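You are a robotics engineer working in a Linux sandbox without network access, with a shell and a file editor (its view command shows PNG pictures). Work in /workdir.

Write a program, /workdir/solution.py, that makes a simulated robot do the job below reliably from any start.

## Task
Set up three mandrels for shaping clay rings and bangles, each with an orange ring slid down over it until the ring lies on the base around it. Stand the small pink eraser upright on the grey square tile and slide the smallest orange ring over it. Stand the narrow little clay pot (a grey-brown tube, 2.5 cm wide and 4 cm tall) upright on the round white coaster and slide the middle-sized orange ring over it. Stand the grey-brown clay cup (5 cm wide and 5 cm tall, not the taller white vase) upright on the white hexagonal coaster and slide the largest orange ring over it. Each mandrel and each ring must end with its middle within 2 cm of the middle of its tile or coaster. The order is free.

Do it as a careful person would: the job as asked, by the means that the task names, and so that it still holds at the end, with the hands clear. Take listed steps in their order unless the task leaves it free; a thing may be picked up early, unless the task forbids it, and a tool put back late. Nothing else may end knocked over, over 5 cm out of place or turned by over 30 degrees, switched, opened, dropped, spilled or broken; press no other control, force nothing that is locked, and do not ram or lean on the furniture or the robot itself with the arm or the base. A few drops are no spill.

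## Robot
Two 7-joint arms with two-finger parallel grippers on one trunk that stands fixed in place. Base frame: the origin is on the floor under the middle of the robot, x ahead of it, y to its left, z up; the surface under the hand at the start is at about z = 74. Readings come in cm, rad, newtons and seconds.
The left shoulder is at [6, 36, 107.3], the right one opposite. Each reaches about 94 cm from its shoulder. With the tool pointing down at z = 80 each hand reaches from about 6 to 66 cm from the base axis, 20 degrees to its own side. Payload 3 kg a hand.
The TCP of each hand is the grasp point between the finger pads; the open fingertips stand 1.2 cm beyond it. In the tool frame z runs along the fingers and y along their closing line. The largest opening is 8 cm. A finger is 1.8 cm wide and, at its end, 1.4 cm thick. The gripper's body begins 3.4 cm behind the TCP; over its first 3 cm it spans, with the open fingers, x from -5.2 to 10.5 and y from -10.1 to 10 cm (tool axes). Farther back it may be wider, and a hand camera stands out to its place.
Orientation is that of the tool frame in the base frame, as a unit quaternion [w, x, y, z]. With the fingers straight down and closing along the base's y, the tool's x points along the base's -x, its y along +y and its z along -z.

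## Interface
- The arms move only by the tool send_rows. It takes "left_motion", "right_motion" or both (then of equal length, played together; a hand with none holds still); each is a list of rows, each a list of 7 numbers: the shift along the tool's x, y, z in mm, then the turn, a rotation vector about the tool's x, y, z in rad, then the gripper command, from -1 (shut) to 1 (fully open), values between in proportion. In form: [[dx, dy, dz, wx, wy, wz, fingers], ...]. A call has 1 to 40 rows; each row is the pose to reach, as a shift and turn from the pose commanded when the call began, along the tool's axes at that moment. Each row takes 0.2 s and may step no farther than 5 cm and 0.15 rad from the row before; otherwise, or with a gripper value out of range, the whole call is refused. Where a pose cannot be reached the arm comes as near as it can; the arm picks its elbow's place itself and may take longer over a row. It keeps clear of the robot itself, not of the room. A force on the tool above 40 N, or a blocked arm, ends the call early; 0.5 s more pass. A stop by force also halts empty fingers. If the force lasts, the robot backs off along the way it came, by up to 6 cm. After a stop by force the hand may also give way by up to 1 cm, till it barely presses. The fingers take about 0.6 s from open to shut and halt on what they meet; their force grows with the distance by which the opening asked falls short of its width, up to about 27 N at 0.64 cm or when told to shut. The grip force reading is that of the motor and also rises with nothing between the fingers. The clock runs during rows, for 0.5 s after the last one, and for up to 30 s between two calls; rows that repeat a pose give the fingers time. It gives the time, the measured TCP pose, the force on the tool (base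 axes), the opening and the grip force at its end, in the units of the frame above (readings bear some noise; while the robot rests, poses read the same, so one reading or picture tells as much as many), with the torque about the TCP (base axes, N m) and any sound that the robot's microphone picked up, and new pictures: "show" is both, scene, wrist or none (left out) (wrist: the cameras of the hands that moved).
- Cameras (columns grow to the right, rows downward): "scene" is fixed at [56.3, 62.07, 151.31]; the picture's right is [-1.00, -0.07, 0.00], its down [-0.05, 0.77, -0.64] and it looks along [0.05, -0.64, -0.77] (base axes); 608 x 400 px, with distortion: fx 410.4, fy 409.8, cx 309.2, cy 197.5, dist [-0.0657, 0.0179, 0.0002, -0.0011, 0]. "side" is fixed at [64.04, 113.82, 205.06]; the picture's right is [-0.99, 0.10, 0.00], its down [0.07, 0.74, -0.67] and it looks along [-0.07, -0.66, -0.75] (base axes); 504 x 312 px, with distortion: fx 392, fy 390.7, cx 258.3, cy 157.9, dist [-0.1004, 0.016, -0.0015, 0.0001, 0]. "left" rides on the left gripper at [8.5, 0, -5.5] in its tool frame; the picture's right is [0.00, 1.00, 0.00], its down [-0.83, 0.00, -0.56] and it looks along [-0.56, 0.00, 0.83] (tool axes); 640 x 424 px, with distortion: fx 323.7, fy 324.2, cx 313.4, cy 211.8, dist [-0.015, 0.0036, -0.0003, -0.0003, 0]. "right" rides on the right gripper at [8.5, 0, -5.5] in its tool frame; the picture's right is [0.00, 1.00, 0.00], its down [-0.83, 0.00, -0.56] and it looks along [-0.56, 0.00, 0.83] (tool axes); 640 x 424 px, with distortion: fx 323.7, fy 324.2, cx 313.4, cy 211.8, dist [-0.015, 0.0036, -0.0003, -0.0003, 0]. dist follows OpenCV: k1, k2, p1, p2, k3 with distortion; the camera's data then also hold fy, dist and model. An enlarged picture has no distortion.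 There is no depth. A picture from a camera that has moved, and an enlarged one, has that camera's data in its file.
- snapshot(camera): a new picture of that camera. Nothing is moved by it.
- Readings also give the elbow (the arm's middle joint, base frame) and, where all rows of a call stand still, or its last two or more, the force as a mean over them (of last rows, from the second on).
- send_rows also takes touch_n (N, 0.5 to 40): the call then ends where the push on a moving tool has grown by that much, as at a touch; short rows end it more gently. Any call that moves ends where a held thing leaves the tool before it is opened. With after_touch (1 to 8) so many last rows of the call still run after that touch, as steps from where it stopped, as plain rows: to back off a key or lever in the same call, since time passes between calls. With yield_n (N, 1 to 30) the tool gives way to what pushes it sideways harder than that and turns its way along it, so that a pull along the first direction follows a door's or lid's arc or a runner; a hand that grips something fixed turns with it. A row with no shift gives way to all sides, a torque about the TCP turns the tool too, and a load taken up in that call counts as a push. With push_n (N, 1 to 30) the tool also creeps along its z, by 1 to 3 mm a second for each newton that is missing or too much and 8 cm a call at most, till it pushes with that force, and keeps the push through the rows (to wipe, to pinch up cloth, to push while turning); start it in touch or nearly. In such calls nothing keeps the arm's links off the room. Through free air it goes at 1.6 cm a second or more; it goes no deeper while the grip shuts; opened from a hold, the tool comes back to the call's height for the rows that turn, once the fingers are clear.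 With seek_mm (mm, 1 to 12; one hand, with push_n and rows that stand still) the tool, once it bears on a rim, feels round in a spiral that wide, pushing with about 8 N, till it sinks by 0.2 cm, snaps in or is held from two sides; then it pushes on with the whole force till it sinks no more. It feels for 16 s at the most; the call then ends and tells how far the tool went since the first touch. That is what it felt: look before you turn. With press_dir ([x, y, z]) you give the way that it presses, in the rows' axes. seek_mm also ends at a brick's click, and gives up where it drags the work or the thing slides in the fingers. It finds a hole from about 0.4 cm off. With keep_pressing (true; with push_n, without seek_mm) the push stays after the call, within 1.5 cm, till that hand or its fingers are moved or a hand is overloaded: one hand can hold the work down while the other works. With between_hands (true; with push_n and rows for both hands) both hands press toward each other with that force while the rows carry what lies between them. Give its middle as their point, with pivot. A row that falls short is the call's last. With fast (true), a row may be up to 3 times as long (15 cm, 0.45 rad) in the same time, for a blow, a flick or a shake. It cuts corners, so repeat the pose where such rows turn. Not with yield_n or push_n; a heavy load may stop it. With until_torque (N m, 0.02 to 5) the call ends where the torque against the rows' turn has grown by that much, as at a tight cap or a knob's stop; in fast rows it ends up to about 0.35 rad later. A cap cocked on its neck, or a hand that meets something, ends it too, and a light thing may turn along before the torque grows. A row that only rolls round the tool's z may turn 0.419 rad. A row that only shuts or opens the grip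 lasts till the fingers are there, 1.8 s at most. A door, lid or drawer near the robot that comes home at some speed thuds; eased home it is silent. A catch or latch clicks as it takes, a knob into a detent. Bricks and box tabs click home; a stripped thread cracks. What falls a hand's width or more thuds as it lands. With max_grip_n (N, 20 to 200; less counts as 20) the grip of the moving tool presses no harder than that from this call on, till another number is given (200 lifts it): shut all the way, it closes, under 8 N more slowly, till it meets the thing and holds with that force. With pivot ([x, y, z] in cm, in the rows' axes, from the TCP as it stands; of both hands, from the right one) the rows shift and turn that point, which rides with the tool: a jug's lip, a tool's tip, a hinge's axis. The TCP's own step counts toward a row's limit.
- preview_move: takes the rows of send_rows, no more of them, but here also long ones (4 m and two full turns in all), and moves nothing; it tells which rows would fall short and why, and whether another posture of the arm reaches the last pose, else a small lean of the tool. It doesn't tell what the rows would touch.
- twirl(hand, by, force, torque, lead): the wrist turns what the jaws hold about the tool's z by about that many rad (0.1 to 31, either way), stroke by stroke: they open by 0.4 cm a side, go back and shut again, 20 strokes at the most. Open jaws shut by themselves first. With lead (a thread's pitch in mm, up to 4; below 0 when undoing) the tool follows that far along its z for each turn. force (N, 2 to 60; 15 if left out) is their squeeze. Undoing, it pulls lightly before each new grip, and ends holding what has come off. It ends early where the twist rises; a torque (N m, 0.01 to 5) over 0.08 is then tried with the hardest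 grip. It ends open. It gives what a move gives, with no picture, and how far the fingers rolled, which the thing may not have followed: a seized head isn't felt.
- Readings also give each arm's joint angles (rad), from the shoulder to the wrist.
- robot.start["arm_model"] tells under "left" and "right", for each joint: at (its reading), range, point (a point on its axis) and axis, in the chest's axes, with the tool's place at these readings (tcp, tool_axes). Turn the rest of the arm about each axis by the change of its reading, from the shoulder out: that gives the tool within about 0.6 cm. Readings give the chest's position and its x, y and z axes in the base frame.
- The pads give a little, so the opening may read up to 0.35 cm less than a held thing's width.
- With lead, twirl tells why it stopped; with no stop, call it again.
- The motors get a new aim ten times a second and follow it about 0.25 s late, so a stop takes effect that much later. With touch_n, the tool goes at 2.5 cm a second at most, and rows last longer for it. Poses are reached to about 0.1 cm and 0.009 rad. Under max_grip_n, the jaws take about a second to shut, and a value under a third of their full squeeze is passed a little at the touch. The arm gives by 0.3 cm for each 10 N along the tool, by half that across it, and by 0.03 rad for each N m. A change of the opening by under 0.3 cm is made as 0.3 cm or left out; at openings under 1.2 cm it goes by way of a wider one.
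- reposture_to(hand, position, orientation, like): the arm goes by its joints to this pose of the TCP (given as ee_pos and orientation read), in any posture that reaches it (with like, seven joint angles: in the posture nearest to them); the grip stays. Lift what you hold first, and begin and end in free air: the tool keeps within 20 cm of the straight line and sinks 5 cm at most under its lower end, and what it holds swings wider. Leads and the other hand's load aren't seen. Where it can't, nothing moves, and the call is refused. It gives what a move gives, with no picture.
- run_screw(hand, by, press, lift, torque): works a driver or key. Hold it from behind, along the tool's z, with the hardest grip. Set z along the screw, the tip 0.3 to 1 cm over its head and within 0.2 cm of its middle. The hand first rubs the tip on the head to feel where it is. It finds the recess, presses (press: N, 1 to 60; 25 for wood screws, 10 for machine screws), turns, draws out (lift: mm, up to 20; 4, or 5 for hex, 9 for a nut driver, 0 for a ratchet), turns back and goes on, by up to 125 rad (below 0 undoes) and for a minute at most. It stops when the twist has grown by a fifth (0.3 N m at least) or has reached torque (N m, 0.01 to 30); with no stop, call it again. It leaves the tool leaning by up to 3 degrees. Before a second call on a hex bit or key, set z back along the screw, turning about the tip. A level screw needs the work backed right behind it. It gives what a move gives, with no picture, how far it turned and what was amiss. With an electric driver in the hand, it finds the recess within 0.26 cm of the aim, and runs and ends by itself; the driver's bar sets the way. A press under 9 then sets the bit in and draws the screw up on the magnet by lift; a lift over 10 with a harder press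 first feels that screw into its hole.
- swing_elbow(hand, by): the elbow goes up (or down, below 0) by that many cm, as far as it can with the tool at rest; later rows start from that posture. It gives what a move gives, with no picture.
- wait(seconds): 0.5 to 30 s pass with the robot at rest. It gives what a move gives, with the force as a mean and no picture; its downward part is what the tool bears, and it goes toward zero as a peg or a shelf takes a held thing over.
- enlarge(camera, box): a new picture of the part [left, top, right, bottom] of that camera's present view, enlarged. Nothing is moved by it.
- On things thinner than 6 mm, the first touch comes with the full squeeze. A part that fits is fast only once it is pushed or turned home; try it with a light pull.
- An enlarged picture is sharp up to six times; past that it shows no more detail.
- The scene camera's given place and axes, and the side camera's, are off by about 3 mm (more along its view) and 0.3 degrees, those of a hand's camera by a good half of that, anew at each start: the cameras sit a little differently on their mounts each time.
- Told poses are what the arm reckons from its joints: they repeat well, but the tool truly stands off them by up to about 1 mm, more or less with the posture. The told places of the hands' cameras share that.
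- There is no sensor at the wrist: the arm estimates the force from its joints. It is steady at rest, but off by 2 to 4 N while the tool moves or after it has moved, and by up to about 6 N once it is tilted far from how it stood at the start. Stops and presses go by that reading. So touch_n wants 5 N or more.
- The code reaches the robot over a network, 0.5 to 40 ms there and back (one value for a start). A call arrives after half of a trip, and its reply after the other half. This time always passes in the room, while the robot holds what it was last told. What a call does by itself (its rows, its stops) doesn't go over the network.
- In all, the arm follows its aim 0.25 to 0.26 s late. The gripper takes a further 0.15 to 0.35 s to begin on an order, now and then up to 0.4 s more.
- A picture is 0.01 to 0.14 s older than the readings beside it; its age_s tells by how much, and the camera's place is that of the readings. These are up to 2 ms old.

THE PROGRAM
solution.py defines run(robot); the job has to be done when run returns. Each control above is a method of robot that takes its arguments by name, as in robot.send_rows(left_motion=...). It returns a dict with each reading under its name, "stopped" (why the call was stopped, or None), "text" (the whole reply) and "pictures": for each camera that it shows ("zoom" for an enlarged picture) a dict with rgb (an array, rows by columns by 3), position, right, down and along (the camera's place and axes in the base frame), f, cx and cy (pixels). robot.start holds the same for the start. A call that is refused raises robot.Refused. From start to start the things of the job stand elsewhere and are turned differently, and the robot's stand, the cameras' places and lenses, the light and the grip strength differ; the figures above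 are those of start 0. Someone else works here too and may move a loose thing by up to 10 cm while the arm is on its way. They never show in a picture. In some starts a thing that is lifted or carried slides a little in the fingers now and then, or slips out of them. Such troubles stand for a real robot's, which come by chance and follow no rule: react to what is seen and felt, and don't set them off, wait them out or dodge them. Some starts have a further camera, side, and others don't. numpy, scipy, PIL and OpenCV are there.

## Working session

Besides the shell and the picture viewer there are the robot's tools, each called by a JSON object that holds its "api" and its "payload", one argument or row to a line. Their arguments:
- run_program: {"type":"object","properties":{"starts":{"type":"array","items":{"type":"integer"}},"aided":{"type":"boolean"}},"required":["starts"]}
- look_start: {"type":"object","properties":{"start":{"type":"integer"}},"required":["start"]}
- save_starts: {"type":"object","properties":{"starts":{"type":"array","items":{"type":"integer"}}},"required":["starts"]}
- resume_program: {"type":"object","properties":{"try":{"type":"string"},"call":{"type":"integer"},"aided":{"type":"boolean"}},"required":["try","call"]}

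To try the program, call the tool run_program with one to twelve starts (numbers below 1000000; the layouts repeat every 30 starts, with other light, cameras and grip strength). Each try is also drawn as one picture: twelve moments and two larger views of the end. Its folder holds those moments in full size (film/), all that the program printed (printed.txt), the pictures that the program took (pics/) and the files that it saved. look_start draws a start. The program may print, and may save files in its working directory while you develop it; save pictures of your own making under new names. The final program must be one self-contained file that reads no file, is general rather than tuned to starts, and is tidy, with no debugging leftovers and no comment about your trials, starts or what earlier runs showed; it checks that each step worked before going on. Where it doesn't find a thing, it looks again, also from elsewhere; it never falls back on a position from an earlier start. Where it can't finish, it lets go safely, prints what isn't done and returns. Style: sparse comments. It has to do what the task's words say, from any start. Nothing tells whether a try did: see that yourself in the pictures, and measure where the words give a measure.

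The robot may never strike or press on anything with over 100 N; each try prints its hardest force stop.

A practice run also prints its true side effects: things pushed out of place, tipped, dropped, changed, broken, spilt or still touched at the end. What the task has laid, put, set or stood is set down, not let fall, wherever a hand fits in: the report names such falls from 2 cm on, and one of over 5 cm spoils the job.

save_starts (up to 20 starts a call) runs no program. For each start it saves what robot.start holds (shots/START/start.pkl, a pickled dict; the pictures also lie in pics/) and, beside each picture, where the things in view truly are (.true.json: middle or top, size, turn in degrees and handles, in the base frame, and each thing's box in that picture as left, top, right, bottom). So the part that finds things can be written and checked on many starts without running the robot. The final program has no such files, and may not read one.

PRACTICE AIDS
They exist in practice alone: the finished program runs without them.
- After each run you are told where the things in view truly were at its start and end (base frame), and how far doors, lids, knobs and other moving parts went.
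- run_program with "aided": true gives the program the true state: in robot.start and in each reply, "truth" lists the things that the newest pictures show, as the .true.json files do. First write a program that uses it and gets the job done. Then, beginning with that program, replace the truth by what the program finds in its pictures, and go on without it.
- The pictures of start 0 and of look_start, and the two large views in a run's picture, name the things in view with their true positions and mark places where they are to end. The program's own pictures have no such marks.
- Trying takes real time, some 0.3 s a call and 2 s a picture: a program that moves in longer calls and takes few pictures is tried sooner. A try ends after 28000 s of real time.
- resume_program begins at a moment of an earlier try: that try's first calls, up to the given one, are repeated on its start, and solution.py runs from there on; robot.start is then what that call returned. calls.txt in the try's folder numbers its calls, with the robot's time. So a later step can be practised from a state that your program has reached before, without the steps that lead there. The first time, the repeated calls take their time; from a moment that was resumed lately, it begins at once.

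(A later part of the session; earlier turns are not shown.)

```bash
cd /workdir && cat dev/src/f_job.py dev/harness.py dev/off.py dev/build.py
```

```text
class Lost(Trouble):
    def __init__(self, name):
        super().__init__(f'the {KINDS[name].label} is not where it was')
        self.name = name


class Job:
    MAX_STEPS = 30
    GOOD, BAD = 14.0, 90.0

    def __init__(self, robot):
        self.body = Body(robot)
        self.things = {}
        self.planner = None
        self.hand, self.load, self.exit = None, None, None

    def sweep(self, edge):
        """Three rows of pictures from high over the bench, the last with the hands turned round."""
        rows = ((29, 0, 34, ((33, -9), (20, -21), (6, -33))), (18, 0, 26, ((9, -28), (23, -15), (36, -3))),
                (14, 180, 34, ((31, -8), (17, -19), (4, -31))))
        views = []
        for back, turn, tilt, stops in rows:
            if turn:
                self.body.move({hand: [[edge - 18, y, TABLE + 30, -SIDE[hand] * yaw, 0] for yaw in (0, turn)]
                                for hand, y in zip(HANDS, (30, -15))}, 4.5)
            for stop in stops:
                self.body.move({hand: [[edge - back, y, TABLE + 30, -SIDE[hand] * turn, tilt]] for hand, y in zip(HANDS, stop)}, 4.5)
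                views += [self.body.look(hand) for hand in HANDS]
        self.body.move({hand: [[edge - 22, 30 * SIDE[hand], TABLE + 30, -SIDE[hand] * turn, 0], self.rest(hand)] for hand in HANDS}, 4.5)
        return views

    @staticmethod
    def rest(hand):
        return np.array([30, 48 * SIDE[hand], TABLE + 32, -20 * SIDE[hand], 0.0])

    def survey(self):
        edge = far_edge([self.body.view(hand, self.body.state['pictures'][hand]) for hand in HANDS])
        views = self.sweep(edge)
        stereo = Stereo(views)
        points = stereo.points(edge - BENCH_DEPTH)
        self.things.update(find_all(views, edge))
        self.planner = Planner(Room(edge, stereo, points, find_carton(views, points), self.things.values()), self.body, self.things)

    def travel(self, hand, goal):
        for other in HANDS:
            if other != hand and np.linalg.norm(self.body.pose(other) - self.rest(other)) > 5:
                self.glide(other, self.rest(other))
        self.glide(hand, goal)

    def glide(self, hand, goal):
        path = self.planner.way(hand, goal, max(self.body.width(hand), self.body.asked[hand]), self.load)
        if not self.body.move({hand: path}, 2.2 if self.load else 3.5):
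            raise Trouble('the hand was stopped on its way')

    def creep(self, poses):
        return self.body.move({self.hand: poses}, 1.0, touch_n=9)

    def back_out(self):
        """Leaves a grasp or a set-down the way the hand came in."""
        poses, self.exit = self.exit, None
        if poses is not None:
            here = self.body.pose(self.hand)
            passed = np.linalg.norm(poses[:, :3] - here[:3], axis=1).argmin()
            ahead = poses[passed + (poses[passed, 2] < here[2] + 0.1):]
            if len(ahead):
                self.body.move({self.hand: ahead}, 1.5)

    def sight(self, name, views, reach=1.2):
        seen = locate(self.things[name], views, reach)
        if seen is None:
            raise Lost(name)
        shift = seen.centre - self.things[name].centre
        self.things[name] = seen
        return shift

    def look_in_hand(self):
        view = self.body.look(self.hand)
        if self.holds():
            self.load = measure_load(self.load, view, *self.body.tool(self.hand))
        else:
            raise Trouble('it slipped out of the fingers')
        return view

    def holds(self):
        return abs(self.body.width(self.hand) - 2 * self.load.kind.radius) < 0.6

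    def pick(self, name, route):
        hand = self.hand = route.hand
        self.body.asked[hand] = opening(self.things[name])
        self.travel(hand, route.poses[3])
        views = [self.body.look(hand)]
        route = route.moved(self.sight(name, views))
        self.exit = route.poses
        if not self.creep(route.poses[2::-1]):
            raise Trouble('the hand met something on its way down')
        self.sight(name, [self.body.look(hand)], 0.6)
        self.body.grip(hand, 0.0)
        self.load = self.things[name].relative(*self.body.tool(hand))
        self.look_in_hand()
        self.exit = route.poses[:3]
        self.back_out()

    def aim(self, route, goal):
        """The route again, from a new look at the load and at what it goes on."""
        view = self.look_in_hand()
        if goal.base:
            self.sight(goal.mandrel or goal.base, [view])
        low = self.planner.low_poses(self.load, goal, [route.poses[0, 3]], route.poses[0, 4])[0][0]
        return route.moved((low - route.poses[0])[:3])

    def put(self, goal):
        hand, name = self.hand, self.load.name
        route = self.planner.best_set_down(hand, self.load, goal)
        self.travel(hand, route.poses[3])
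        route = self.aim(route, goal)
        self.exit = route.poses
        if not self.creep(route.poses[2:0:-1]):
            raise Trouble('the hand met something on its way down')
        route = self.aim(route, goal)
        self.exit = route.poses
        self.body.move({hand: route.poses[1:2]})
        _, fall = self.planner.low_poses(self.load, goal, [route.poses[0, 3]], route.poses[0, 4])
        self.creep([shifted(route.poses[0], (0 if fall else -0.3) * UP)])
        self.look_in_hand()
        there = self.load.carried(*self.body.tool(hand))
        if there.foot > goal.point(self.things)[2] + fall + 0.5:
            raise Trouble('it did not go all the way down')
        self.body.grip(hand, opening(there))
        self.things[name], self.load = standing(name, there.centre, goal.point(self.things)[2]), None
        self.back_out()
        self.sight(name, [self.body.look(hand)])

    def on_base(self, name, base):
        thing, base = self.things[name], self.things[base]
        return thing.upright and thing.apart(base) < 1.8 and abs(thing.foot - base.top) < 0.35

    def open_steps(self):
        for base, mandrel, ring in SETS:
            if not self.on_base(mandrel, base):
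                yield mandrel, self.planner.mandrel_goal(base, mandrel, ring)
            elif not self.on_base(ring, base):
                yield ring, Goal(base, mandrel)

    def choose(self):
        """The first open step that is easy, else the least hard one; by way of a free spot if that is safer."""
        options = []
        for name, goal in self.open_steps():
            thing = self.things[name]
            grasp, cost = self.planner.transfer(thing, goal)
            if cost > self.GOOD:
                spot = self.planner.free_spot(name)
                if np.linalg.norm(spot.spot - thing.centre[:2]) > 3:
                    first, first_cost = self.planner.transfer(thing, spot)
                    total = first_cost + self.planner.transfer(standing(name, spot.spot), goal)[1] + 4
                    if total < cost:
                        grasp, goal, cost = first, spot, total
            options.append((max(cost, self.GOOD), name, grasp, goal))
            if cost <= self.GOOD:
                break
        return min(options, key=lambda option: option[0], default=None)

    def do(self):
        self.survey()
        for _ in range(self.MAX_STEPS):
            step = self.choose()
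            if step is None:
                break
            _, name, grasp, goal = step
            try:
                self.pick(name, grasp)
                self.put(goal)
            except Trouble as trouble:
                self.recover(trouble)
        self.glide(self.hand, self.rest(self.hand))

    def recover(self, trouble):
        raise trouble


def run(robot):
    Job(robot).do()
import sys,os,re,pickle,time,traceback,importlib.util,numpy as np
sys.path.insert(0,'/workdir/dev')
from truth import NAMES,offset
class Rec:
    def __init__(s,robot):
        s.r=robot; s.start=robot.start; s.Refused=robot.Refused; s.st={k:v for k,v in robot.start.items() if k!='pictures'}; s.log=[]; s.T={}; s.n=0; s.f=open('log.txt','w'); s.tag='start'; s.job=None
        s.see(robot.start)
        for c,p in robot.start['pictures'].items():
            if c in('left','right'): s.log.append(dict(tag='start',cam=c,pic=p,st=dict(s.st),truth=dict(s.T)))
    def say(s,*a): print(f"[{s.n} {s.st['t']:.0f}s]",*a,file=s.f,flush=True)
    def see(s,rep):
        inv={v:k for k,v in NAMES.items()}; s.fresh=set()
        for t in rep.get('truth') or []:
            if t['name'] in inv:
                n=inv[t['name']]; o=s.T.get(n); s.fresh.add(n)
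                held=s.job and s.job.load and s.job.load.name==n
                if o and not held and np.linalg.norm(np.subtract(o['centre'],t['centre']))>.25 and not o.get('held'): s.say('TRUTH MOVED',n,o['centre'],'->',t['centre'],'tilt',t['tilt'],'yaw',o['yaw'],t['yaw'])
                s.T[n]=dict(t,held=bool(held))
    def __getattr__(s,name):
        f=getattr(s.r,name)
        def call(**kw):
            rep=f(**kw); s.n+=1
            s.st.update({k:v for k,v in rep.items() if k not in('pictures','truth','arm_model')})
            if name=='snapshot':
                s.see(rep); c=kw['camera']; j=s.job
                s.log.append(dict(tag=s.tag,n=s.n,cam=c,pic=rep['pictures'][c],st={k:v for k,v in s.st.items() if k not in('arm_model','text','truth')},truth=dict(s.T),fresh=set(s.fresh),
                    load=j and j.load and vars(j.load).copy(),things=j and {k:vars(v).copy() for k,v in j.things.items()}))
            extra=[l for l in rep.get('text','').split('\n') if ': [' not in l and not re.match(r'(t|left_\w+|right_\w+|truth|pictures?|stops so far):',l)] if name!='snapshot' else []
            if extra: s.say(name,s.tag,{k:v for k,v in kw.items() if 'motion' not in k},' | '.join(extra)[:260])
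            return rep
        return call
def fmt(x):
    if isinstance(x,np.ndarray): return str(np.round(x,2).tolist())
    if isinstance(x,float): return f'{x:.2f}'
    if isinstance(x,(tuple,list)): return '('+', '.join(fmt(y) for y in x[:5])+')'
    n=type(x).__name__
    if n=='Thing': return f'{x.name}@{fmt(x.centre)}'+('' if x.axis[2]>.9999 else f' ax{fmt(x.axis)}')
    if n=='Route': return f'{x.hand} {fmt(x.poses[0])} aside {np.linalg.norm(x.poses[2,:2]-x.poses[0,:2]):.0f} cost {x.cost:.1f}'
    if n=='Goal': return f'goal({x.base},{x.mandrel},{fmt(x.spot)})'
    if n=='View': return 'view'
    return str(x)
def trace(rec,owner,name,tag=False,show=True):
    if not hasattr(owner,name): return
    f=getattr(owner,name)
    def g(*a,**k):
        old=rec.tag; args=[x for x in a if type(x).__name__ not in('Job','Planner','Body')]
        if tag: rec.tag=name; rec.say('>',name,*map(fmt,args))
        try: r=f(*a,**k)
        finally: rec.tag=old
        if show and not tag: rec.say('  ',name,*map(fmt,args[:1]),'->',fmt(r))
        return r
    setattr(owner,name,g)
def go(robot,patch=None):
    spec=importlib.util.spec_from_file_location('core','/workdir/dev/core.py'); core=importlib.util.module_from_spec(spec); sys.modules['core']=core; spec.loader.exec_module(core)
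    rec=Rec(robot); rec.seed=int(re.findall(r'start(\d+)',os.getcwd())[0])
    init=core.Job.__init__
    def init2(self,r): init(self,r); rec.job=self
    core.Job.__init__=init2
    if patch: patch(core,rec)
    for n in('sweep','pick','put','recover','search','inspect'): trace(rec,core.Job,n,True)
    for n in('locate','measure_load','find'): trace(rec,core,n)
    trace(rec,core.Planner,'best_set_down')
    try: core.run(rec); rec.say('END')
    except Exception as e: rec.say('CRASH',traceback.format_exc()); print('CRASH',repr(e))
    finally: pickle.dump(rec.log,open('log.pkl','wb'))
def aided(core,rec):
    def thing(n):
        t=rec.T[NAMES and n]; th=core.Thing(n,np.array(t['centre'],float),turn=np.radians(t['yaw']))
        if t['tilt']>20: rec.say('TILTED',t); raise RuntimeError('tilted '+n)
        if not t['held']: th.centre[2]=(74 if th.foot<74.4 else 74.7)+th.kind.height/2
        return th
    core.find_all=lambda views,edge:{n:thing(n) for n in NAMES}
    core.find_carton=lambda v,p:core.Carton(*(np.array([54.9,-32.7])+offset(rec.seed)),np.radians(6.1))
    def locate(g,views,reach):
        t=thing(g.name); return t if t.apart(g)<reach else None
    core.locate=locate
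    def measure(load,view,o,a):
        t=rec.T[load.name]; c=(np.array(t['centre'])-o)@a
        if np.linalg.norm(c-load.centre)>.2 or t['tilt']>2: rec.say('SLID',load.name,fmt(c-load.centre),'tilt',t['tilt'],'width',rec.st[rec.job.hand+'_width'])
        return core.replace(load,centre=c) if np.linalg.norm(c-load.centre)>.12 else load
    core.measure_load=measure
    def recover(self,tr):
        rec.say('TROUBLE',tr); print('TROUBLE',tr); self.troubles=getattr(self,'troubles',0)+1
        if self.troubles>4: raise tr
        if self.load and not self.holds(): self.load=None; self.body.asked[self.hand]=8.
        self.back_out(); self.body.look(self.hand)
        p=self.body.pose(self.hand); p[2]=max(p[2],94); p[4]=p[4] if self.load else 15; self.glide(self.hand,p); self.body.look(self.hand)
        rec.snapshot(camera='scene')
        for n in NAMES:
            if not(self.load and self.load.name==n): rec.T[n]['held']=False; self.things[n]=thing(n)
        if self.load: self.put(self.planner.free_spot(self.load.name))
    core.Job.recover=recover
import sys,os,pickle,time; sys.path.insert(0,'/workdir/dev')
import build
from core import *
import core
from truth import truth,offset,NAMES
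from base import quat
np.set_printoptions(precision=2,suppress=True,linewidth=200)
def mkview(l):
    st=l['st'];h=l['cam']
    return View(l['pic'],l['pic']['position']).hide_fingers(np.array(st[h+'_ee_pos']),quat(st[h+'_orientation']),st[h+'_width'])
def true_things(s):
    T=truth(s); return {n:standing(n,T[N]['centre'],turn=np.radians(T[N]['yaw'])) for n,N in NAMES.items()}
def stereo_of(V,key):
    f=f'/workdir/dev/cache/{key}.pkl'
    if os.path.exists(f):
        S=Stereo.__new__(Stereo); S.views=V; S.heights=[h.astype(np.float32) for h in pickle.load(open(f,'rb'))]
    else:
        S=Stereo(V); pickle.dump([h.astype(np.float32) for h in S.heights],open(f,'wb'))
    return S
def show_room(R,things,s):
    solid=R.clutter==0
    H=np.where(solid.any(-1),(60-solid[...,::-1].argmax(-1))*.5,0)
    im=cv2.applyColorMap(np.clip(H*12+20,0,255).astype(np.uint8),cv2.COLORMAP_TURBO); im[H==0]=0; im[(H==0)&R.flat]=70
    im=cv2.resize(im,None,fx=3,fy=3,interpolation=cv2.INTER_NEAREST)
    px=lambda p:(int((p[1]-R.corner[1])*6+1),int((p[0]-R.corner[0])*6+1))
    for t in things.values(): cv2.circle(im,px(t.centre),int(t.kind.radius*6),(255,255,255),1)
    o=offset(s); a=np.array([.994,.11]);b=np.array([-.11,.994]);p=np.array([54.1,-26.1])+o
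    cv2.polylines(im,[np.array([px(p+a*i*12+b*j*6.7) for i,j in((-1,0),(-1,1),(1,1),(1,0))])],True,(0,0,0),1)
    cv2.putText(im,str(s),(5,20),0,.7,(255,255,255),2); return im
import glob
src=''.join(open(f).read() for f in sorted(glob.glob('/workdir/dev/src/*.py')))
open('/workdir/dev/core.py','w').write(src.rstrip()+'\n')
```

```bash
cd /workdir && python3 dev/build.py && cat dev/truth.py dev/base.py dev/ml.py dev/summ2.py && python3 dev/summ2.py | head -40
```

```text
import json,glob,numpy as np
NAMES={'eraser':'pink eraser','pot':'tall clay pot','cup':'damp clay cup','tile':'damp clay tile','round':'round clay coaster','hex':'hexagonal clay coaster','small':'small shaping ring','middle':'medium shaping ring','large':'large shaping ring'}
def truth(s):
    T={}
    for k in (s%30,s%30+30):
        for f in glob.glob(f'/workdir/shots/{k}/pics/*.true.json'):
            for t in json.load(open(f))['things']: T.setdefault(t['name'],t)
    return T
def offset(s):
    T=truth(s)
    for n,c in (('near side flap',(53.9,-22.6)),('cardboard box',(54.9,-32.7)),('ball stylus',(52.1,24.2)),('clay chiminea',(36.5,18.5)),('front end flap',(41.8,-34.1)),('far side flap',(55.8,-40.7)),('back end flap',(69.2,-31.1)),('yellow slip cup',(38.5,-22.1))):
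        if n in T: return np.round(np.array(T[n]['centre'][:2])-c,1)
import numpy as np, pickle, time, os
from scipy.spatial.transform import Rotation as Rot

def quat(q): return Rot.from_quat([q[1],q[2],q[3],q[0]]).as_matrix()
DOWN=np.diag([-1.,1,-1])
def ori(yaw=0,tilt=0,roll=0):
    # tilt>0: camera side goes up
    return Rot.from_euler('z',yaw,degrees=True).as_matrix()@DOWN@Rot.from_euler('y',tilt,degrees=True).as_matrix()@Rot.from_euler('x',roll,degrees=True).as_matrix()
class Bot:
    def __init__(s,robot):
        s.r=robot; s.st=dict(robot.start); s.grip={'left':1.,'right':1.}; s.log=[]; s.txt=[]
    def upd(s,rep):
        s.st.update({k:v for k,v in rep.items() if k!='pictures'}); return rep
    def pose(s,h): return np.array(s.st[h+'_ee_pos']),quat(s.st[h+'_orientation'])
    def move(s,goals,step=3.,turn=.12,**kw):
        n=1;D={}
        for h,(p,R) in goals.items():
            p0,R0=s.pose(h); d=R0.T@(np.array(p,float)-p0); w=Rot.from_matrix(R0.T@R).as_rotvec()
            n=max(n,int(np.ceil(np.linalg.norm(d)/step)),int(np.ceil(np.linalg.norm(w)/turn))); D[h]=(d,w)
        n=min(n,39)
        a={h+'_motion':[[*map(float,d*10*min(i,n)/n),*map(float,w*min(i,n)/n),s.grip[h]] for i in range(1,n+2)] for h,(d,w) in D.items()}
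        rep=s.upd(s.r.send_rows(**a,**kw))
        for h,(p,R) in goals.items():
            p1,R1=s.pose(h)
            s.txt.append(('move',h,np.round(p,1),np.round(p1-p,2),rep['stopped'],s.st[h+'_joint angles']))
        return rep
    def snap(s,cam,tag=''):
        rep=s.r.snapshot(camera=cam); p=rep['pictures'][cam]
        s.log.append(dict(tag=tag,cam=cam,pic=p,st={k:v for k,v in s.st.items() if k!='arm_model'},truth=rep.get('truth'))); return p
    def zoom(s,cam,box,tag=''):
        rep=s.r.enlarge(camera=cam,box=[int(b) for b in box]); p=rep['pictures']['zoom']
        s.log.append(dict(tag=tag,cam=cam+'z',pic=p,st={k:v for k,v in s.st.items() if k!='arm_model'},truth=rep.get('truth'))); return p
    def save(s): open('log.txt','w').write('\n'.join(map(str,s.txt))); pickle.dump(s.log,open('log.pkl','wb'))
def project(c,P):
    d=np.array(P,float)-c['position']; z=d@c['along']
    return np.stack([c['cx']+c['f']*(d@c['right'])/z,c['cy']+c.get('fy',c['f'])*(d@c['down'])/z],-1)
import sys,pickle,cv2,numpy as np
L=pickle.load(open(sys.argv[1]+'/log.pkl','rb'))
idx=[int(a) for a in sys.argv[3:]] or range(len(L))
ims=[]
for i in idx:
    im=cv2.resize(L[i]['pic']['rgb'][:,:,::-1],(640,424)).copy(); cv2.putText(im,f"{i} {L[i]['tag']} {L[i]['cam']}",(5,20),0,.6,(0,255,0),2); ims.append(im)
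while len(ims)%3: ims.append(ims[0]*0)
cv2.imwrite(sys.argv[2],np.vstack([np.hstack(ims[i:i+3]) for i in range(0,len(ims),3)]))
import json,glob,pickle,os,numpy as np
names=['pink eraser','tall clay pot','damp clay cup','damp clay tile','round clay coaster','hexagonal clay coaster','small shaping ring','medium shaping ring','large shaping ring','cardboard box']
print(names)
for s in range(40):
    T={}
    for f in glob.glob(f'shots/{s}/pics/*.true.json'):
        for t in json.load(open(f))['things']:
            T[t['name']]=t
    d=pickle.load(open(f'shots/{s}/start.pkl','rb'))
    print('%2d'%s,len(d['pictures']),' '.join(('%4.0f,%-4.0f'%tuple(T[n]['centre'][:2])+('*' if T[n]['tilt']>5 else ' ')) if n in T else '    --    ' for n in names), T['damp clay tile']['foot_top_z'], [n for n in T if n not in names and 'flap' not in n and 'pack' not in n])
['pink eraser', 'tall clay pot', 'damp clay cup', 'damp clay tile', 'round clay coaster', 'hexagonal clay coaster', 'small shaping ring', 'medium shaping ring', 'large shaping ring', 'cardboard box']
 0 4   46,-6      48,16      55,-11     69,-3      58,6       69,8       71,15      71,22      69,32      60,-28   [74.0, 74.7] []
 1 4   44,-18     37,9       31,-11     58,-9      53,0       63,0       66,10      66,18      64,27      55,-33   [74.0, 74.7] ['ball stylus']
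 2 4   44,-18     37,9       31,-11     58,-9      53,0       63,0       66,10      66,18      64,27      55,-33   [74.0, 74.7] ['clay crumb']
 3 4   44,-18     37,9       31,-11     58,-9      53,0       63,0       66,10      66,18      64,27      55,-33   [74.0, 74.7] []
 4 4   37,-20     50,15      41,-6      71,-6      63,6       76,6       78,17      76,23      74,32        --     [74.0, 74.7] ['clay chiminea', 'emery cloth', 'sanding sponge', 'ball stylus']
 5 4   68,-13     28,20      31,-11     57,-14     53,0       63,0       68,10      66,19      64,27        --     [74.0, 74.7] ['clay crumb']
 6 4   52,-2      51,19      41,-1      70,-1      63,10      77,10      77,21      74,29      74,37        --     [74.0, 74.7] ['clay chiminea', 'sanding sponge', 'paper towel', 'clay pinch bowl', 'clay stopper']
 7 4   54,-34     56,15      42,-6      67,-10     68,6       81,1       82,-8      82,16      82,30      70,-28   [74.0, 74.7] ['clay chiminea', 'steel modelling tool']
 8 4   54,-9      39,20      31,-1      61,-2      53,10      63,10      65,18      66,28      64,37      55,-23   [74.0, 74.7] ['ball stylus']
 9 4   44,-31     51,8       41,-11     76,-11     63,0       73,0       73,11      77,19      74,27      65,-33   [74.0, 74.7] ['ball stylus']
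10 4   49,-14     43,10      34,-32     57,-16     53,0       64,1       66,10      65,16      65,24      55,-33   [74.0, 74.7] []
11 4   59,-20     41,7       31,-11     67,-16     54,1       63,0       65,7       64,19      64,27      55,-33   [74.0, 74.7] []
12 4   31,-29     32,9       26,-11     58,-18     48,0       45,-17     61,10      61,18      60,26        --     [74.0, 74.7] ['sandpaper', 'ball stylus']
13 4   36,-33     44,7       49,-16     60,-16     53,0       67,-4      61,4       67,6       65,19      55,-33   [74.0, 74.7] ['clay chiminea']
14 4   44,-18     37,9       31,-11     58,-9      53,0       63,0       66,10      66,18      64,27      55,-33   [74.0, 74.7] ['ball stylus']
15 4   64,-16     41,10      28,-29     56,-16     53,0       63,-3      63,13      68,19      64,27      55,-33   [74.0, 74.7] []
16 4   46,-6      38,12      30,-11     49,-17     48,0       59,-6      59,5       59,19      59,27        --     [74.0, 74.7] ['sandpaper', 'ball stylus', 'steel modelling tool']
17 4   55,-20     49,10      40,-31     66,-16     58,0       68,2       68,10      69,18      69,27        --     [74.0, 74.7] ['clay chiminea', 'ball stylus', 'steel modelling tool', 'paper towel']
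18 4   59,-12     28,25      31,-6      58,-4      53,6       66,5       64,14      66,23      64,32        --     [74.0, 74.7] ['clay chiminea', 'ball stylus', 'emery cloth']
19 4   51,-13     48,14      38,-35     64,-12     58,0       70,0       71,11      70,18      69,27      60,-33   [74.0, 74.7] ['ball stylus']
20 4   31,-3      46,12      36,-6      67,-9      61,2       72,6       71,15      69,24      69,32      60,-28   [74.0, 74.7] []
21 4   36,-34     41,9       31,-11     61,-12     53,-2      66,-1      66,10      67,16      64,27      55,-33   [74.0, 74.7] []
22 4   55,-15     47,7       36,-11     65,-18     58,0       72,-4      68,12      72,19      69,27      60,-33   [74.0, 74.7] []
23 4   50,-16     43,10      31,-11     64,-14     53,0       63,-2      66,6       56,35      67,18      55,-33   [74.0, 74.7] []
24 4   22,-18     32,14      26,-6      51,-10     48,6       58,5       58,14      50,39      59,32        --     [74.0, 74.7] ['ball stylus', 'clay crumb', 'maroon paint brush']
25 4   73,-11     45,15      36,-25     64,-13     58,6       67,5       69,-4      72,22      69,32        --     [74.0, 74.7] ['clay chiminea', 'steel modelling tool', 'paper towel']
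26 4   40,-8      32,19      26,-1      52,1       48,10      58,10      61,20      61,28      59,37      50,-23   [74.0, 74.7] ['rubber stamp', 'maroon paint brush', 'ball stylus']
27 4   30,-26     41,17      31,-1      63,-1      54,9       65,12      65,22      66,28      66,36      55,-23   [74.0, 74.7] ['ball stylus']
28 4   61,-5      46,19      36,-1      70,-2      58,10      68,10      72,19      71,26      69,37        --     [74.0, 74.7] ['yellow slip cup', 'round sponge', 'clay chiminea', 'green clay shaper']
29 4   64,-16     37,9       30,-28     57,-18     53,0       63,0       66,10      68,20      64,27        --     [74.0, 74.7] ['ball stylus', 'sandpaper']
30 4   46,-6      48,16      55,-11     69,-3      58,6       69,8       71,15      71,22      69,32        --     [74.0, 74.7] ['rubber stamp', 'ball stylus', 'pink sponge']
31 4   44,-18     37,9       31,-11     58,-9      53,0       63,0       66,10      66,18      64,27      55,-33   [74.0, 74.7] []
32 4   44,-18     37,9       31,-11     58,-9      53,0       63,0       66,10      66,18      64,27        --     [74.0, 74.7] ['rubber stamp', 'ball stylus', 'maroon paint brush', 'clay crumb']
33 4   44,-18     37,9       31,-11     58,-9      53,0       63,0       66,10      66,18      64,27      55,-33   [74.0, 74.7] ['ball stylus']
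34 4   37,-20     50,15      41,-6      71,-6      63,6       76,6       78,17      76,23      74,32        --     [74.0, 74.7] ['yellow slip cup', 'round sponge', 'green clay shaper']
35 4   68,-13     28,20      31,-11     57,-14     53,0       63,0       68,10      66,19      64,27      55,-33   [74.0, 74.7] ['ball stylus']
36 4   52,-2      51,19      41,-1      70,-1      63,10      77,10      77,21      74,29      74,37      65,-23   [74.0, 74.7] ['clay chiminea']
37 4   54,-34     56,15      42,-6      67,-10     68,6       81,1       82,-8      82,16      82,30      70,-28   [74.0, 74.7] []
38 4   54,-9      39,20      31,-1      61,-2      53,10      63,10      65,18      66,28      64,37      55,-23   [74.0, 74.7] ['clay chiminea']
```

{"api": "run_program", "payload": {
  "starts": [1,4,12,29],
  "aided": true
}}

```text
start 1: the program ran to its end; ended at 210 s after 138 calls; force stops 0; side effects: none; picture: runs/009_start1/film.png
truly, at the start (base frame, cm): pink eraser middle [44.5, -17.9, 75.2], turned -90.0 degrees; damp clay tile middle [57.5, -9.0, 74.3], turned -90.0 degrees; small shaping ring middle [66.0, 10.0, 75.0], turned -90.0 degrees; tall clay pot middle [37.2, 9.0, 76.1], turned -90.0 degrees; round clay coaster middle [53.0, 0.5, 74.3], turned -90.0 degrees; medium shaping ring middle [66.0, 18.0, 75.0], turned -90.0 degrees; damp clay cup middle [31.0, -11.0, 76.6], turned -90.0 degrees; hexagonal clay coaster middle [63.0, 0.0, 74.3], turned -90.0 degrees; large shaping ring middle [64.0, 27.0, 75.0], turned -90.0 degrees; back end flap middle [69.2, -31.1, 88.3], turned to 48.0 degrees (shut -90.0, open 48.0); near side flap middle [53.9, -22.6, 87.1], turned to 78.0 degrees (shut -90.0, open 78.0); packing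 paper middle [63.7, -34.2, 81.2], its own corners [[63.0, -28.4, 74.4], [61.1, -37.9, 74.4], [61.1, -38.0, 85.9], [63.5, -28.2, 86.8]], 11% lying open; far side flap middle [55.8, -40.7, 89.4], turned to 26.0 degrees (shut -90.0, open 26.0); cardboard box middle [54.9, -32.7, 80.2], turned -84.0 degrees; ball stylus middle [52.1, 24.2, 74.5], turned -61.0 degrees; clay pack middle [56.1, -32.5, 77.4], turned -83.0 degrees
truly, at the end (base frame, cm): pink eraser middle [57.4, -9.1, 75.9], turned -31.0 degrees; damp clay tile middle [57.5, -9.0, 74.3], turned -90.0 degrees; small shaping ring middle [57.5, -9.1, 75.7], turned -121.0 degrees; tall clay pot middle [53.0, 0.5, 76.7], turned 180.0 degrees; round clay coaster middle [53.0, 0.5, 74.3], turned -90.0 degrees; medium shaping ring middle [53.0, 0.5, 75.7], turned -118.0 degrees; damp clay cup middle [63.0, -0.1, 77.2], turned -80.0 degrees; hexagonal clay coaster middle [63.0, -0.1, 74.3], turned -90.0 degrees; large shaping ring middle [63.1, -0.2, 75.7], turned -89.0 degrees; front end flap middle [41.8, -34.1, 89.2], turned to 22.0 degrees (shut -90.0, open 22.0); far side flap middle [55.8, -40.7, 89.4], turned to 26.0 degrees (shut -90.0, open 26.0); lump of soft clay middle [27.0, 63.4, 76.6]; clay roller middle [35.5, 63.0, 76.5], turned -90.0 degrees; pink sponge middle [45.0, 43.5, 75.6]; canvas board middle [29.5, 63.0, 74.6], turned -90.0 degrees; emery cloth middle [39.1, 35.0, 74.3], its own corners [[34.1, 37.6, 75.5], [29.7, 30.4, 74.4], [50.8, 33.7, 74.5], [47.4, 38.4, 74.0]], 100% lying open
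truly, parts that move: back end flap turns from -90 (shut) to 48 (open) degrees: 48 at the start, 48 to 48 on the way, 48 at the end; near side flap turns from -90 (shut) to 78 (open) degrees: 78 at the start, 78 to 78 on the way, 78 at the end; far side flap turns from -90 (shut) to 26 (open) degrees: 26 at the start, 26 to 26 on the way, 26 at the end; front end flap turns from -90 (shut) to 22 (open) degrees: 22 at the start, 22 to 22 on the way, 22 at the end

start 4: the program ran to its end; ended at 192 s after 136 calls; force stops 0; side effects: none; picture: runs/009_start4/film.png
truly, at the start (base frame, cm): pink eraser middle [37.2, -19.8, 75.2], turned 104.0 degrees; damp clay tile middle [70.6, -6.0, 74.3], turned -120.0 degrees; small shaping ring middle [78.2, 16.6, 75.0], turned 166.0 degrees; tall clay pot middle [49.9, 15.1, 76.1], turned 156.0 degrees; round clay coaster middle [63.0, 5.5, 74.3], turned -90.0 degrees; medium shaping ring middle [76.0, 23.0, 75.0], turned -90.0 degrees; damp clay cup middle [41.0, -6.0, 76.6], turned -90.0 degrees; hexagonal clay coaster middle [76.4, 6.3, 74.3], turned 76.0 degrees; large shaping ring middle [74.0, 32.0, 75.0], turned -90.0 degrees; near side flap middle [63.9, -17.6, 87.1], turned to 78.0 degrees (shut -90.0, open 78.0); front end flap middle [51.8, -29.1, 89.2], turned to 22.0 degrees (shut -90.0, open 22.0); clay chiminea middle [46.5, 23.5, 79.2], turned -106.0 degrees; emery cloth middle [49.1, 40.0, 74.3], its own corners [[44.1, 42.6, 75.5], [39.7, 35.4, 74.4], [60.8, 38.7, 74.5], [57.4, 43.4, 74.0]], 100% lying open; sanding sponge middle [39.3, 32.3, 75.3]; far side flap middle [65.8, -35.7, 89.4], turned to 26.0 degrees (shut -90.0, open 26.0); ball stylus middle [62.1, 29.2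, 74.5], turned -61.0 degrees
truly, at the end (base frame, cm): pink eraser middle [70.7, -6.1, 75.9], turned 165.0 degrees; damp clay tile middle [70.6, -6.0, 74.3], turned -120.0 degrees; small shaping ring middle [70.6, -6.1, 75.7], turned 136.0 degrees; tall clay pot middle [63.0, 5.4, 76.7], turned 145.0 degrees; round clay coaster middle [63.0, 5.5, 74.3], turned -90.0 degrees; medium shaping ring middle [63.0, 5.4, 75.7], turned -110.0 degrees; damp clay cup middle [76.4, 6.3, 77.2], turned -60.0 degrees; hexagonal clay coaster middle [76.4, 6.3, 74.3], turned 76.0 degrees; large shaping ring middle [76.3, 6.3, 75.7], turned -122.0 degrees; front end flap middle [51.8, -29.1, 89.2], turned to 22.0 degrees (shut -90.0, open 22.0); sanding sponge middle [39.3, 32.3, 75.3]; emery cloth middle [49.1, 40.0, 74.3], its own corners [[44.1, 42.6, 75.5], [39.7, 35.4, 74.4], [60.8, 38.7, 74.5], [57.4, 43.4, 74.0]], 100% lying open; canvas board middle [39.5, 68.0, 74.6], turned -90.0 degrees; glass jar middle [15.0, 70.0, 78.8], turned -90.0 degrees; pink sponge middle [55.0, 48.5, 75.6]; clay chiminea middle [46.5, 23.5, 79.2], turned -106.0 degrees
truly, parts that move: near side flap turns from -90 (shut) to 78 (open) degrees: 78 at the start, 78 to 78 on the way, 78 at the end; front end flap turns from -90 (shut) to 22 (open) degrees: 22 at the start, 22 to 22 on the way, 22 at the end; far side flap turns from -90 (shut) to 26 (open) degrees: 26 at the start, 26 to 26 on the way, 26 at the end; back end flap turns from -90 (shut) to 48 (open) degrees: 48 at the start, 48 to 48 on the way, 48 at the end

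start 12: the program ran to its end; ended at 238 s after 124 calls; force stops 0; side effects: none; picture: runs/009_start12/film.png
truly, at the start (base frame, cm): pink eraser middle [31.1, -29.1, 75.2], turned 36.0 degrees; damp clay tile middle [58.5, -17.7, 74.3], turned 127.0 degrees; small shaping ring middle [61.0, 10.0, 75.0], turned -90.0 degrees; tall clay pot middle [32.2, 9.0, 76.1], turned -90.0 degrees; round clay coaster middle [48.0, 0.5, 74.3], turned -90.0 degrees; medium shaping ring middle [61.0, 18.0, 75.0], turned -90.0 degrees; damp clay cup middle [26.0, -11.0, 76.6], turned -90.0 degrees; hexagonal clay coaster middle [45.3, -16.8, 74.3], turned 76.0 degrees; large shaping ring middle [60.5, 25.9, 75.0], turned 168.0 degrees; far side flap middle [50.8, -40.7, 89.4], turned to 26.0 degrees (shut -90.0, open 26.0); back end flap middle [64.2, -31.0, 88.3], turned to 48.0 degrees (shut -90.0, open 48.0); near side flap middle [48.9, -22.6, 87.1], turned to 78.0 degrees (shut -90.0, open 78.0); front end flap middle [36.8, -34.1, 89.2], turned to 22.0 degrees (shut -90.0, open 22.0); packing paper middle [58.7, -34.2, 81.2], its own corners [[58.0, -28.4, 74.4], [56.1, -37.9, 74.4], [56.1, -38.0, 85.9], [58.5, -28.2, 86.8]], 11% lying open; sandpaper middle [47.8, 16.9, 74.5], its own corners [[42.7, 22.5, 74.8], [44.0, 7.2, 74.0], [55.7, 12.8, 74.2], [50.3, 26.6, 75.5]], 100% lying open; ball stylus middle [47.1, 24.2, 74.5], turned -61.0 degrees
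truly, at the end (base frame, cm): pink eraser middle [31.1, -29.1, 75.2], turned 36.0 degrees; damp clay tile middle [58.5, -17.7, 74.3], turned 127.0 degrees; small shaping ring middle [61.0, 10.0, 75.0], turned -90.0 degrees; tall clay pot middle [48.0, 0.5, 76.7], turned -99.0 degrees; round clay coaster middle [48.0, 0.5, 74.3], turned -90.0 degrees; medium shaping ring middle [47.9, 0.5, 75.7], turned -50.0 degrees; damp clay cup middle [45.3, -16.4, 77.2], turned -30.0 degrees; hexagonal clay coaster middle [45.3, -16.8, 74.3], turned 76.0 degrees; large shaping ring middle [45.3, -16.5, 75.7], turned 27.0 degrees; front end flap middle [36.8, -34.1, 89.2], turned to 22.0 degrees (shut -90.0, open 22.0); round sponge middle [27.1, -19.7, 76.6]; yellow slip cup middle [33.5, -22.1, 75.6], turned -90.0 degrees; near side flap middle [48.9, -22.6, 87.1], turned to 78.0 degrees (shut -90.0, open 78.0); green clay shaper middle [31.1, -15.8, 74.5], turned -4.0 degrees; clay pack middle [42.8, -33.4, 77.4], turned -85.0 degrees; far side flap middle [50.8, -40.7, 89.4], turned to 26.0 degrees (shut -90.0, open 26.0)
truly, parts that move: far side flap turns from -90 (shut) to 26 (open) degrees: 26 at the start, 26 to 26 on the way, 26 at the end; back end flap turns from -90 (shut) to 48 (open) degrees: 48 at the start, 48 to 48 on the way, 48 at the end; near side flap turns from -90 (shut) to 78 (open) degrees: 78 at the start, 78 to 78 on the way, 78 at the end; front end flap turns from -90 (shut) to 22 (open) degrees: 22 at the start, 22 to 22 on the way, 22 at the end
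TROUBLE an arm fell short
TROUBLE an arm fell short
TROUBLE an arm fell short
TROUBLE an arm fell short
TROUBLE an arm fell short
CRASH Trouble('an arm fell short')

start 29: the program ran to its end; ended at 229 s after 142 calls; force stops 0; side effects: none; picture: runs/009_start29/film.png
truly, at the start (base frame, cm): pink eraser middle [64.4, -16.5, 75.2], turned 11.0 degrees; damp clay tile middle [57.2, -17.7, 74.3], turned -55.0 degrees; small shaping ring middle [66.0, 10.0, 75.0], turned -90.0 degrees; tall clay pot middle [37.2, 9.0, 76.1], turned -90.0 degrees; round clay coaster middle [53.0, 0.5, 74.3], turned -90.0 degrees; medium shaping ring middle [67.8, 19.5, 75.0], turned 95.0 degrees; damp clay cup middle [29.9, -27.8, 76.5], turned 42.0 degrees; hexagonal clay coaster middle [63.0, 0.0, 74.3], turned -90.0 degrees; large shaping ring middle [64.0, 27.0, 75.0], turned -90.0 degrees; near side flap middle [53.9, -22.6, 87.1], turned to 78.0 degrees (shut -90.0, open 78.0); back end flap middle [69.2, -31.1, 88.3], turned to 48.0 degrees (shut -90.0, open 48.0); ball stylus middle [52.1, 24.2, 74.5], turned -61.0 degrees; far side flap middle [55.8, -40.7, 89.4], turned to 26.0 degrees (shut -90.0, open 26.0); sandpaper middle [52.8, 16.9, 74.5], its own corners [[47.7, 22.5, 74.8], [49.0, 7.2, 74.0], [60.7, 12.7, 74.2], [55.3, 26.6, 75.5]], 100% lying open; front end flap middle [41.8, -34.1, 89.2], turned to 22.0 degrees (shut -90.0, open 22.0); packing paper middle [63.7, -34.2, 81.2], its own corners [[63.0, -28.4, 74.4], [61.1, -37.9, 74.4], [61.1, -38.0, 85.9], [63.5, -28.2, 86.8]], 11% lying open
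truly, at the end (base frame, cm): pink eraser middle [57.2, -16.6, 75.9], turned 10.0 degrees; damp clay tile middle [57.2, -17.7, 74.3], turned -55.0 degrees; small shaping ring middle [57.2, -16.6, 75.7], turned -159.0 degrees; tall clay pot middle [53.0, 0.6, 76.7], turned -171.0 degrees; round clay coaster middle [53.0, 0.5, 74.3], turned -90.0 degrees; medium shaping ring middle [53.0, 0.5, 75.7], turned 45.0 degrees; damp clay cup middle [63.1, 0.1, 77.2], turned 72.0 degrees; hexagonal clay coaster middle [63.0, 0.0, 74.3], turned -90.0 degrees; large shaping ring middle [63.2, -0.1, 75.7], turned -170.0 degrees; front end flap middle [41.8, -34.1, 89.2], turned to 22.0 degrees (shut -90.0, open 22.0); far side flap middle [55.8, -40.7, 89.4], turned to 26.0 degrees (shut -90.0, open 26.0); lump of soft clay middle [27.0, 63.4, 76.6]; clay roller middle [35.5, 63.0, 76.5], turned -90.0 degrees; pink sponge middle [45.0, 43.5, 75.6]; canvas board middle [29.5, 63.0, 74.6], turned -90.0 degrees; emery cloth middle [39.1, 35.0, 74.3], its own corners [[34.1, 37.6, 75.5], [29.7, 30.4, 74.4], [50.8, 33.7, 74.5], [47.4, 38.4, 74.0]], 100% lying open
truly, parts that move: near side flap turns from -90 (shut) to 78 (open) degrees: 78 at the start, 78 to 78 on the way, 78 at the end; back end flap turns from -90 (shut) to 48 (open) degrees: 48 at the start, 48 to 48 on the way, 48 at the end; far side flap turns from -90 (shut) to 26 (open) degrees: 26 at the start, 26 to 26 on the way, 26 at the end; front end flap turns from -90 (shut) to 22 (open) degrees: 22 at the start, 22 to 22 on the way, 22 at the end
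```

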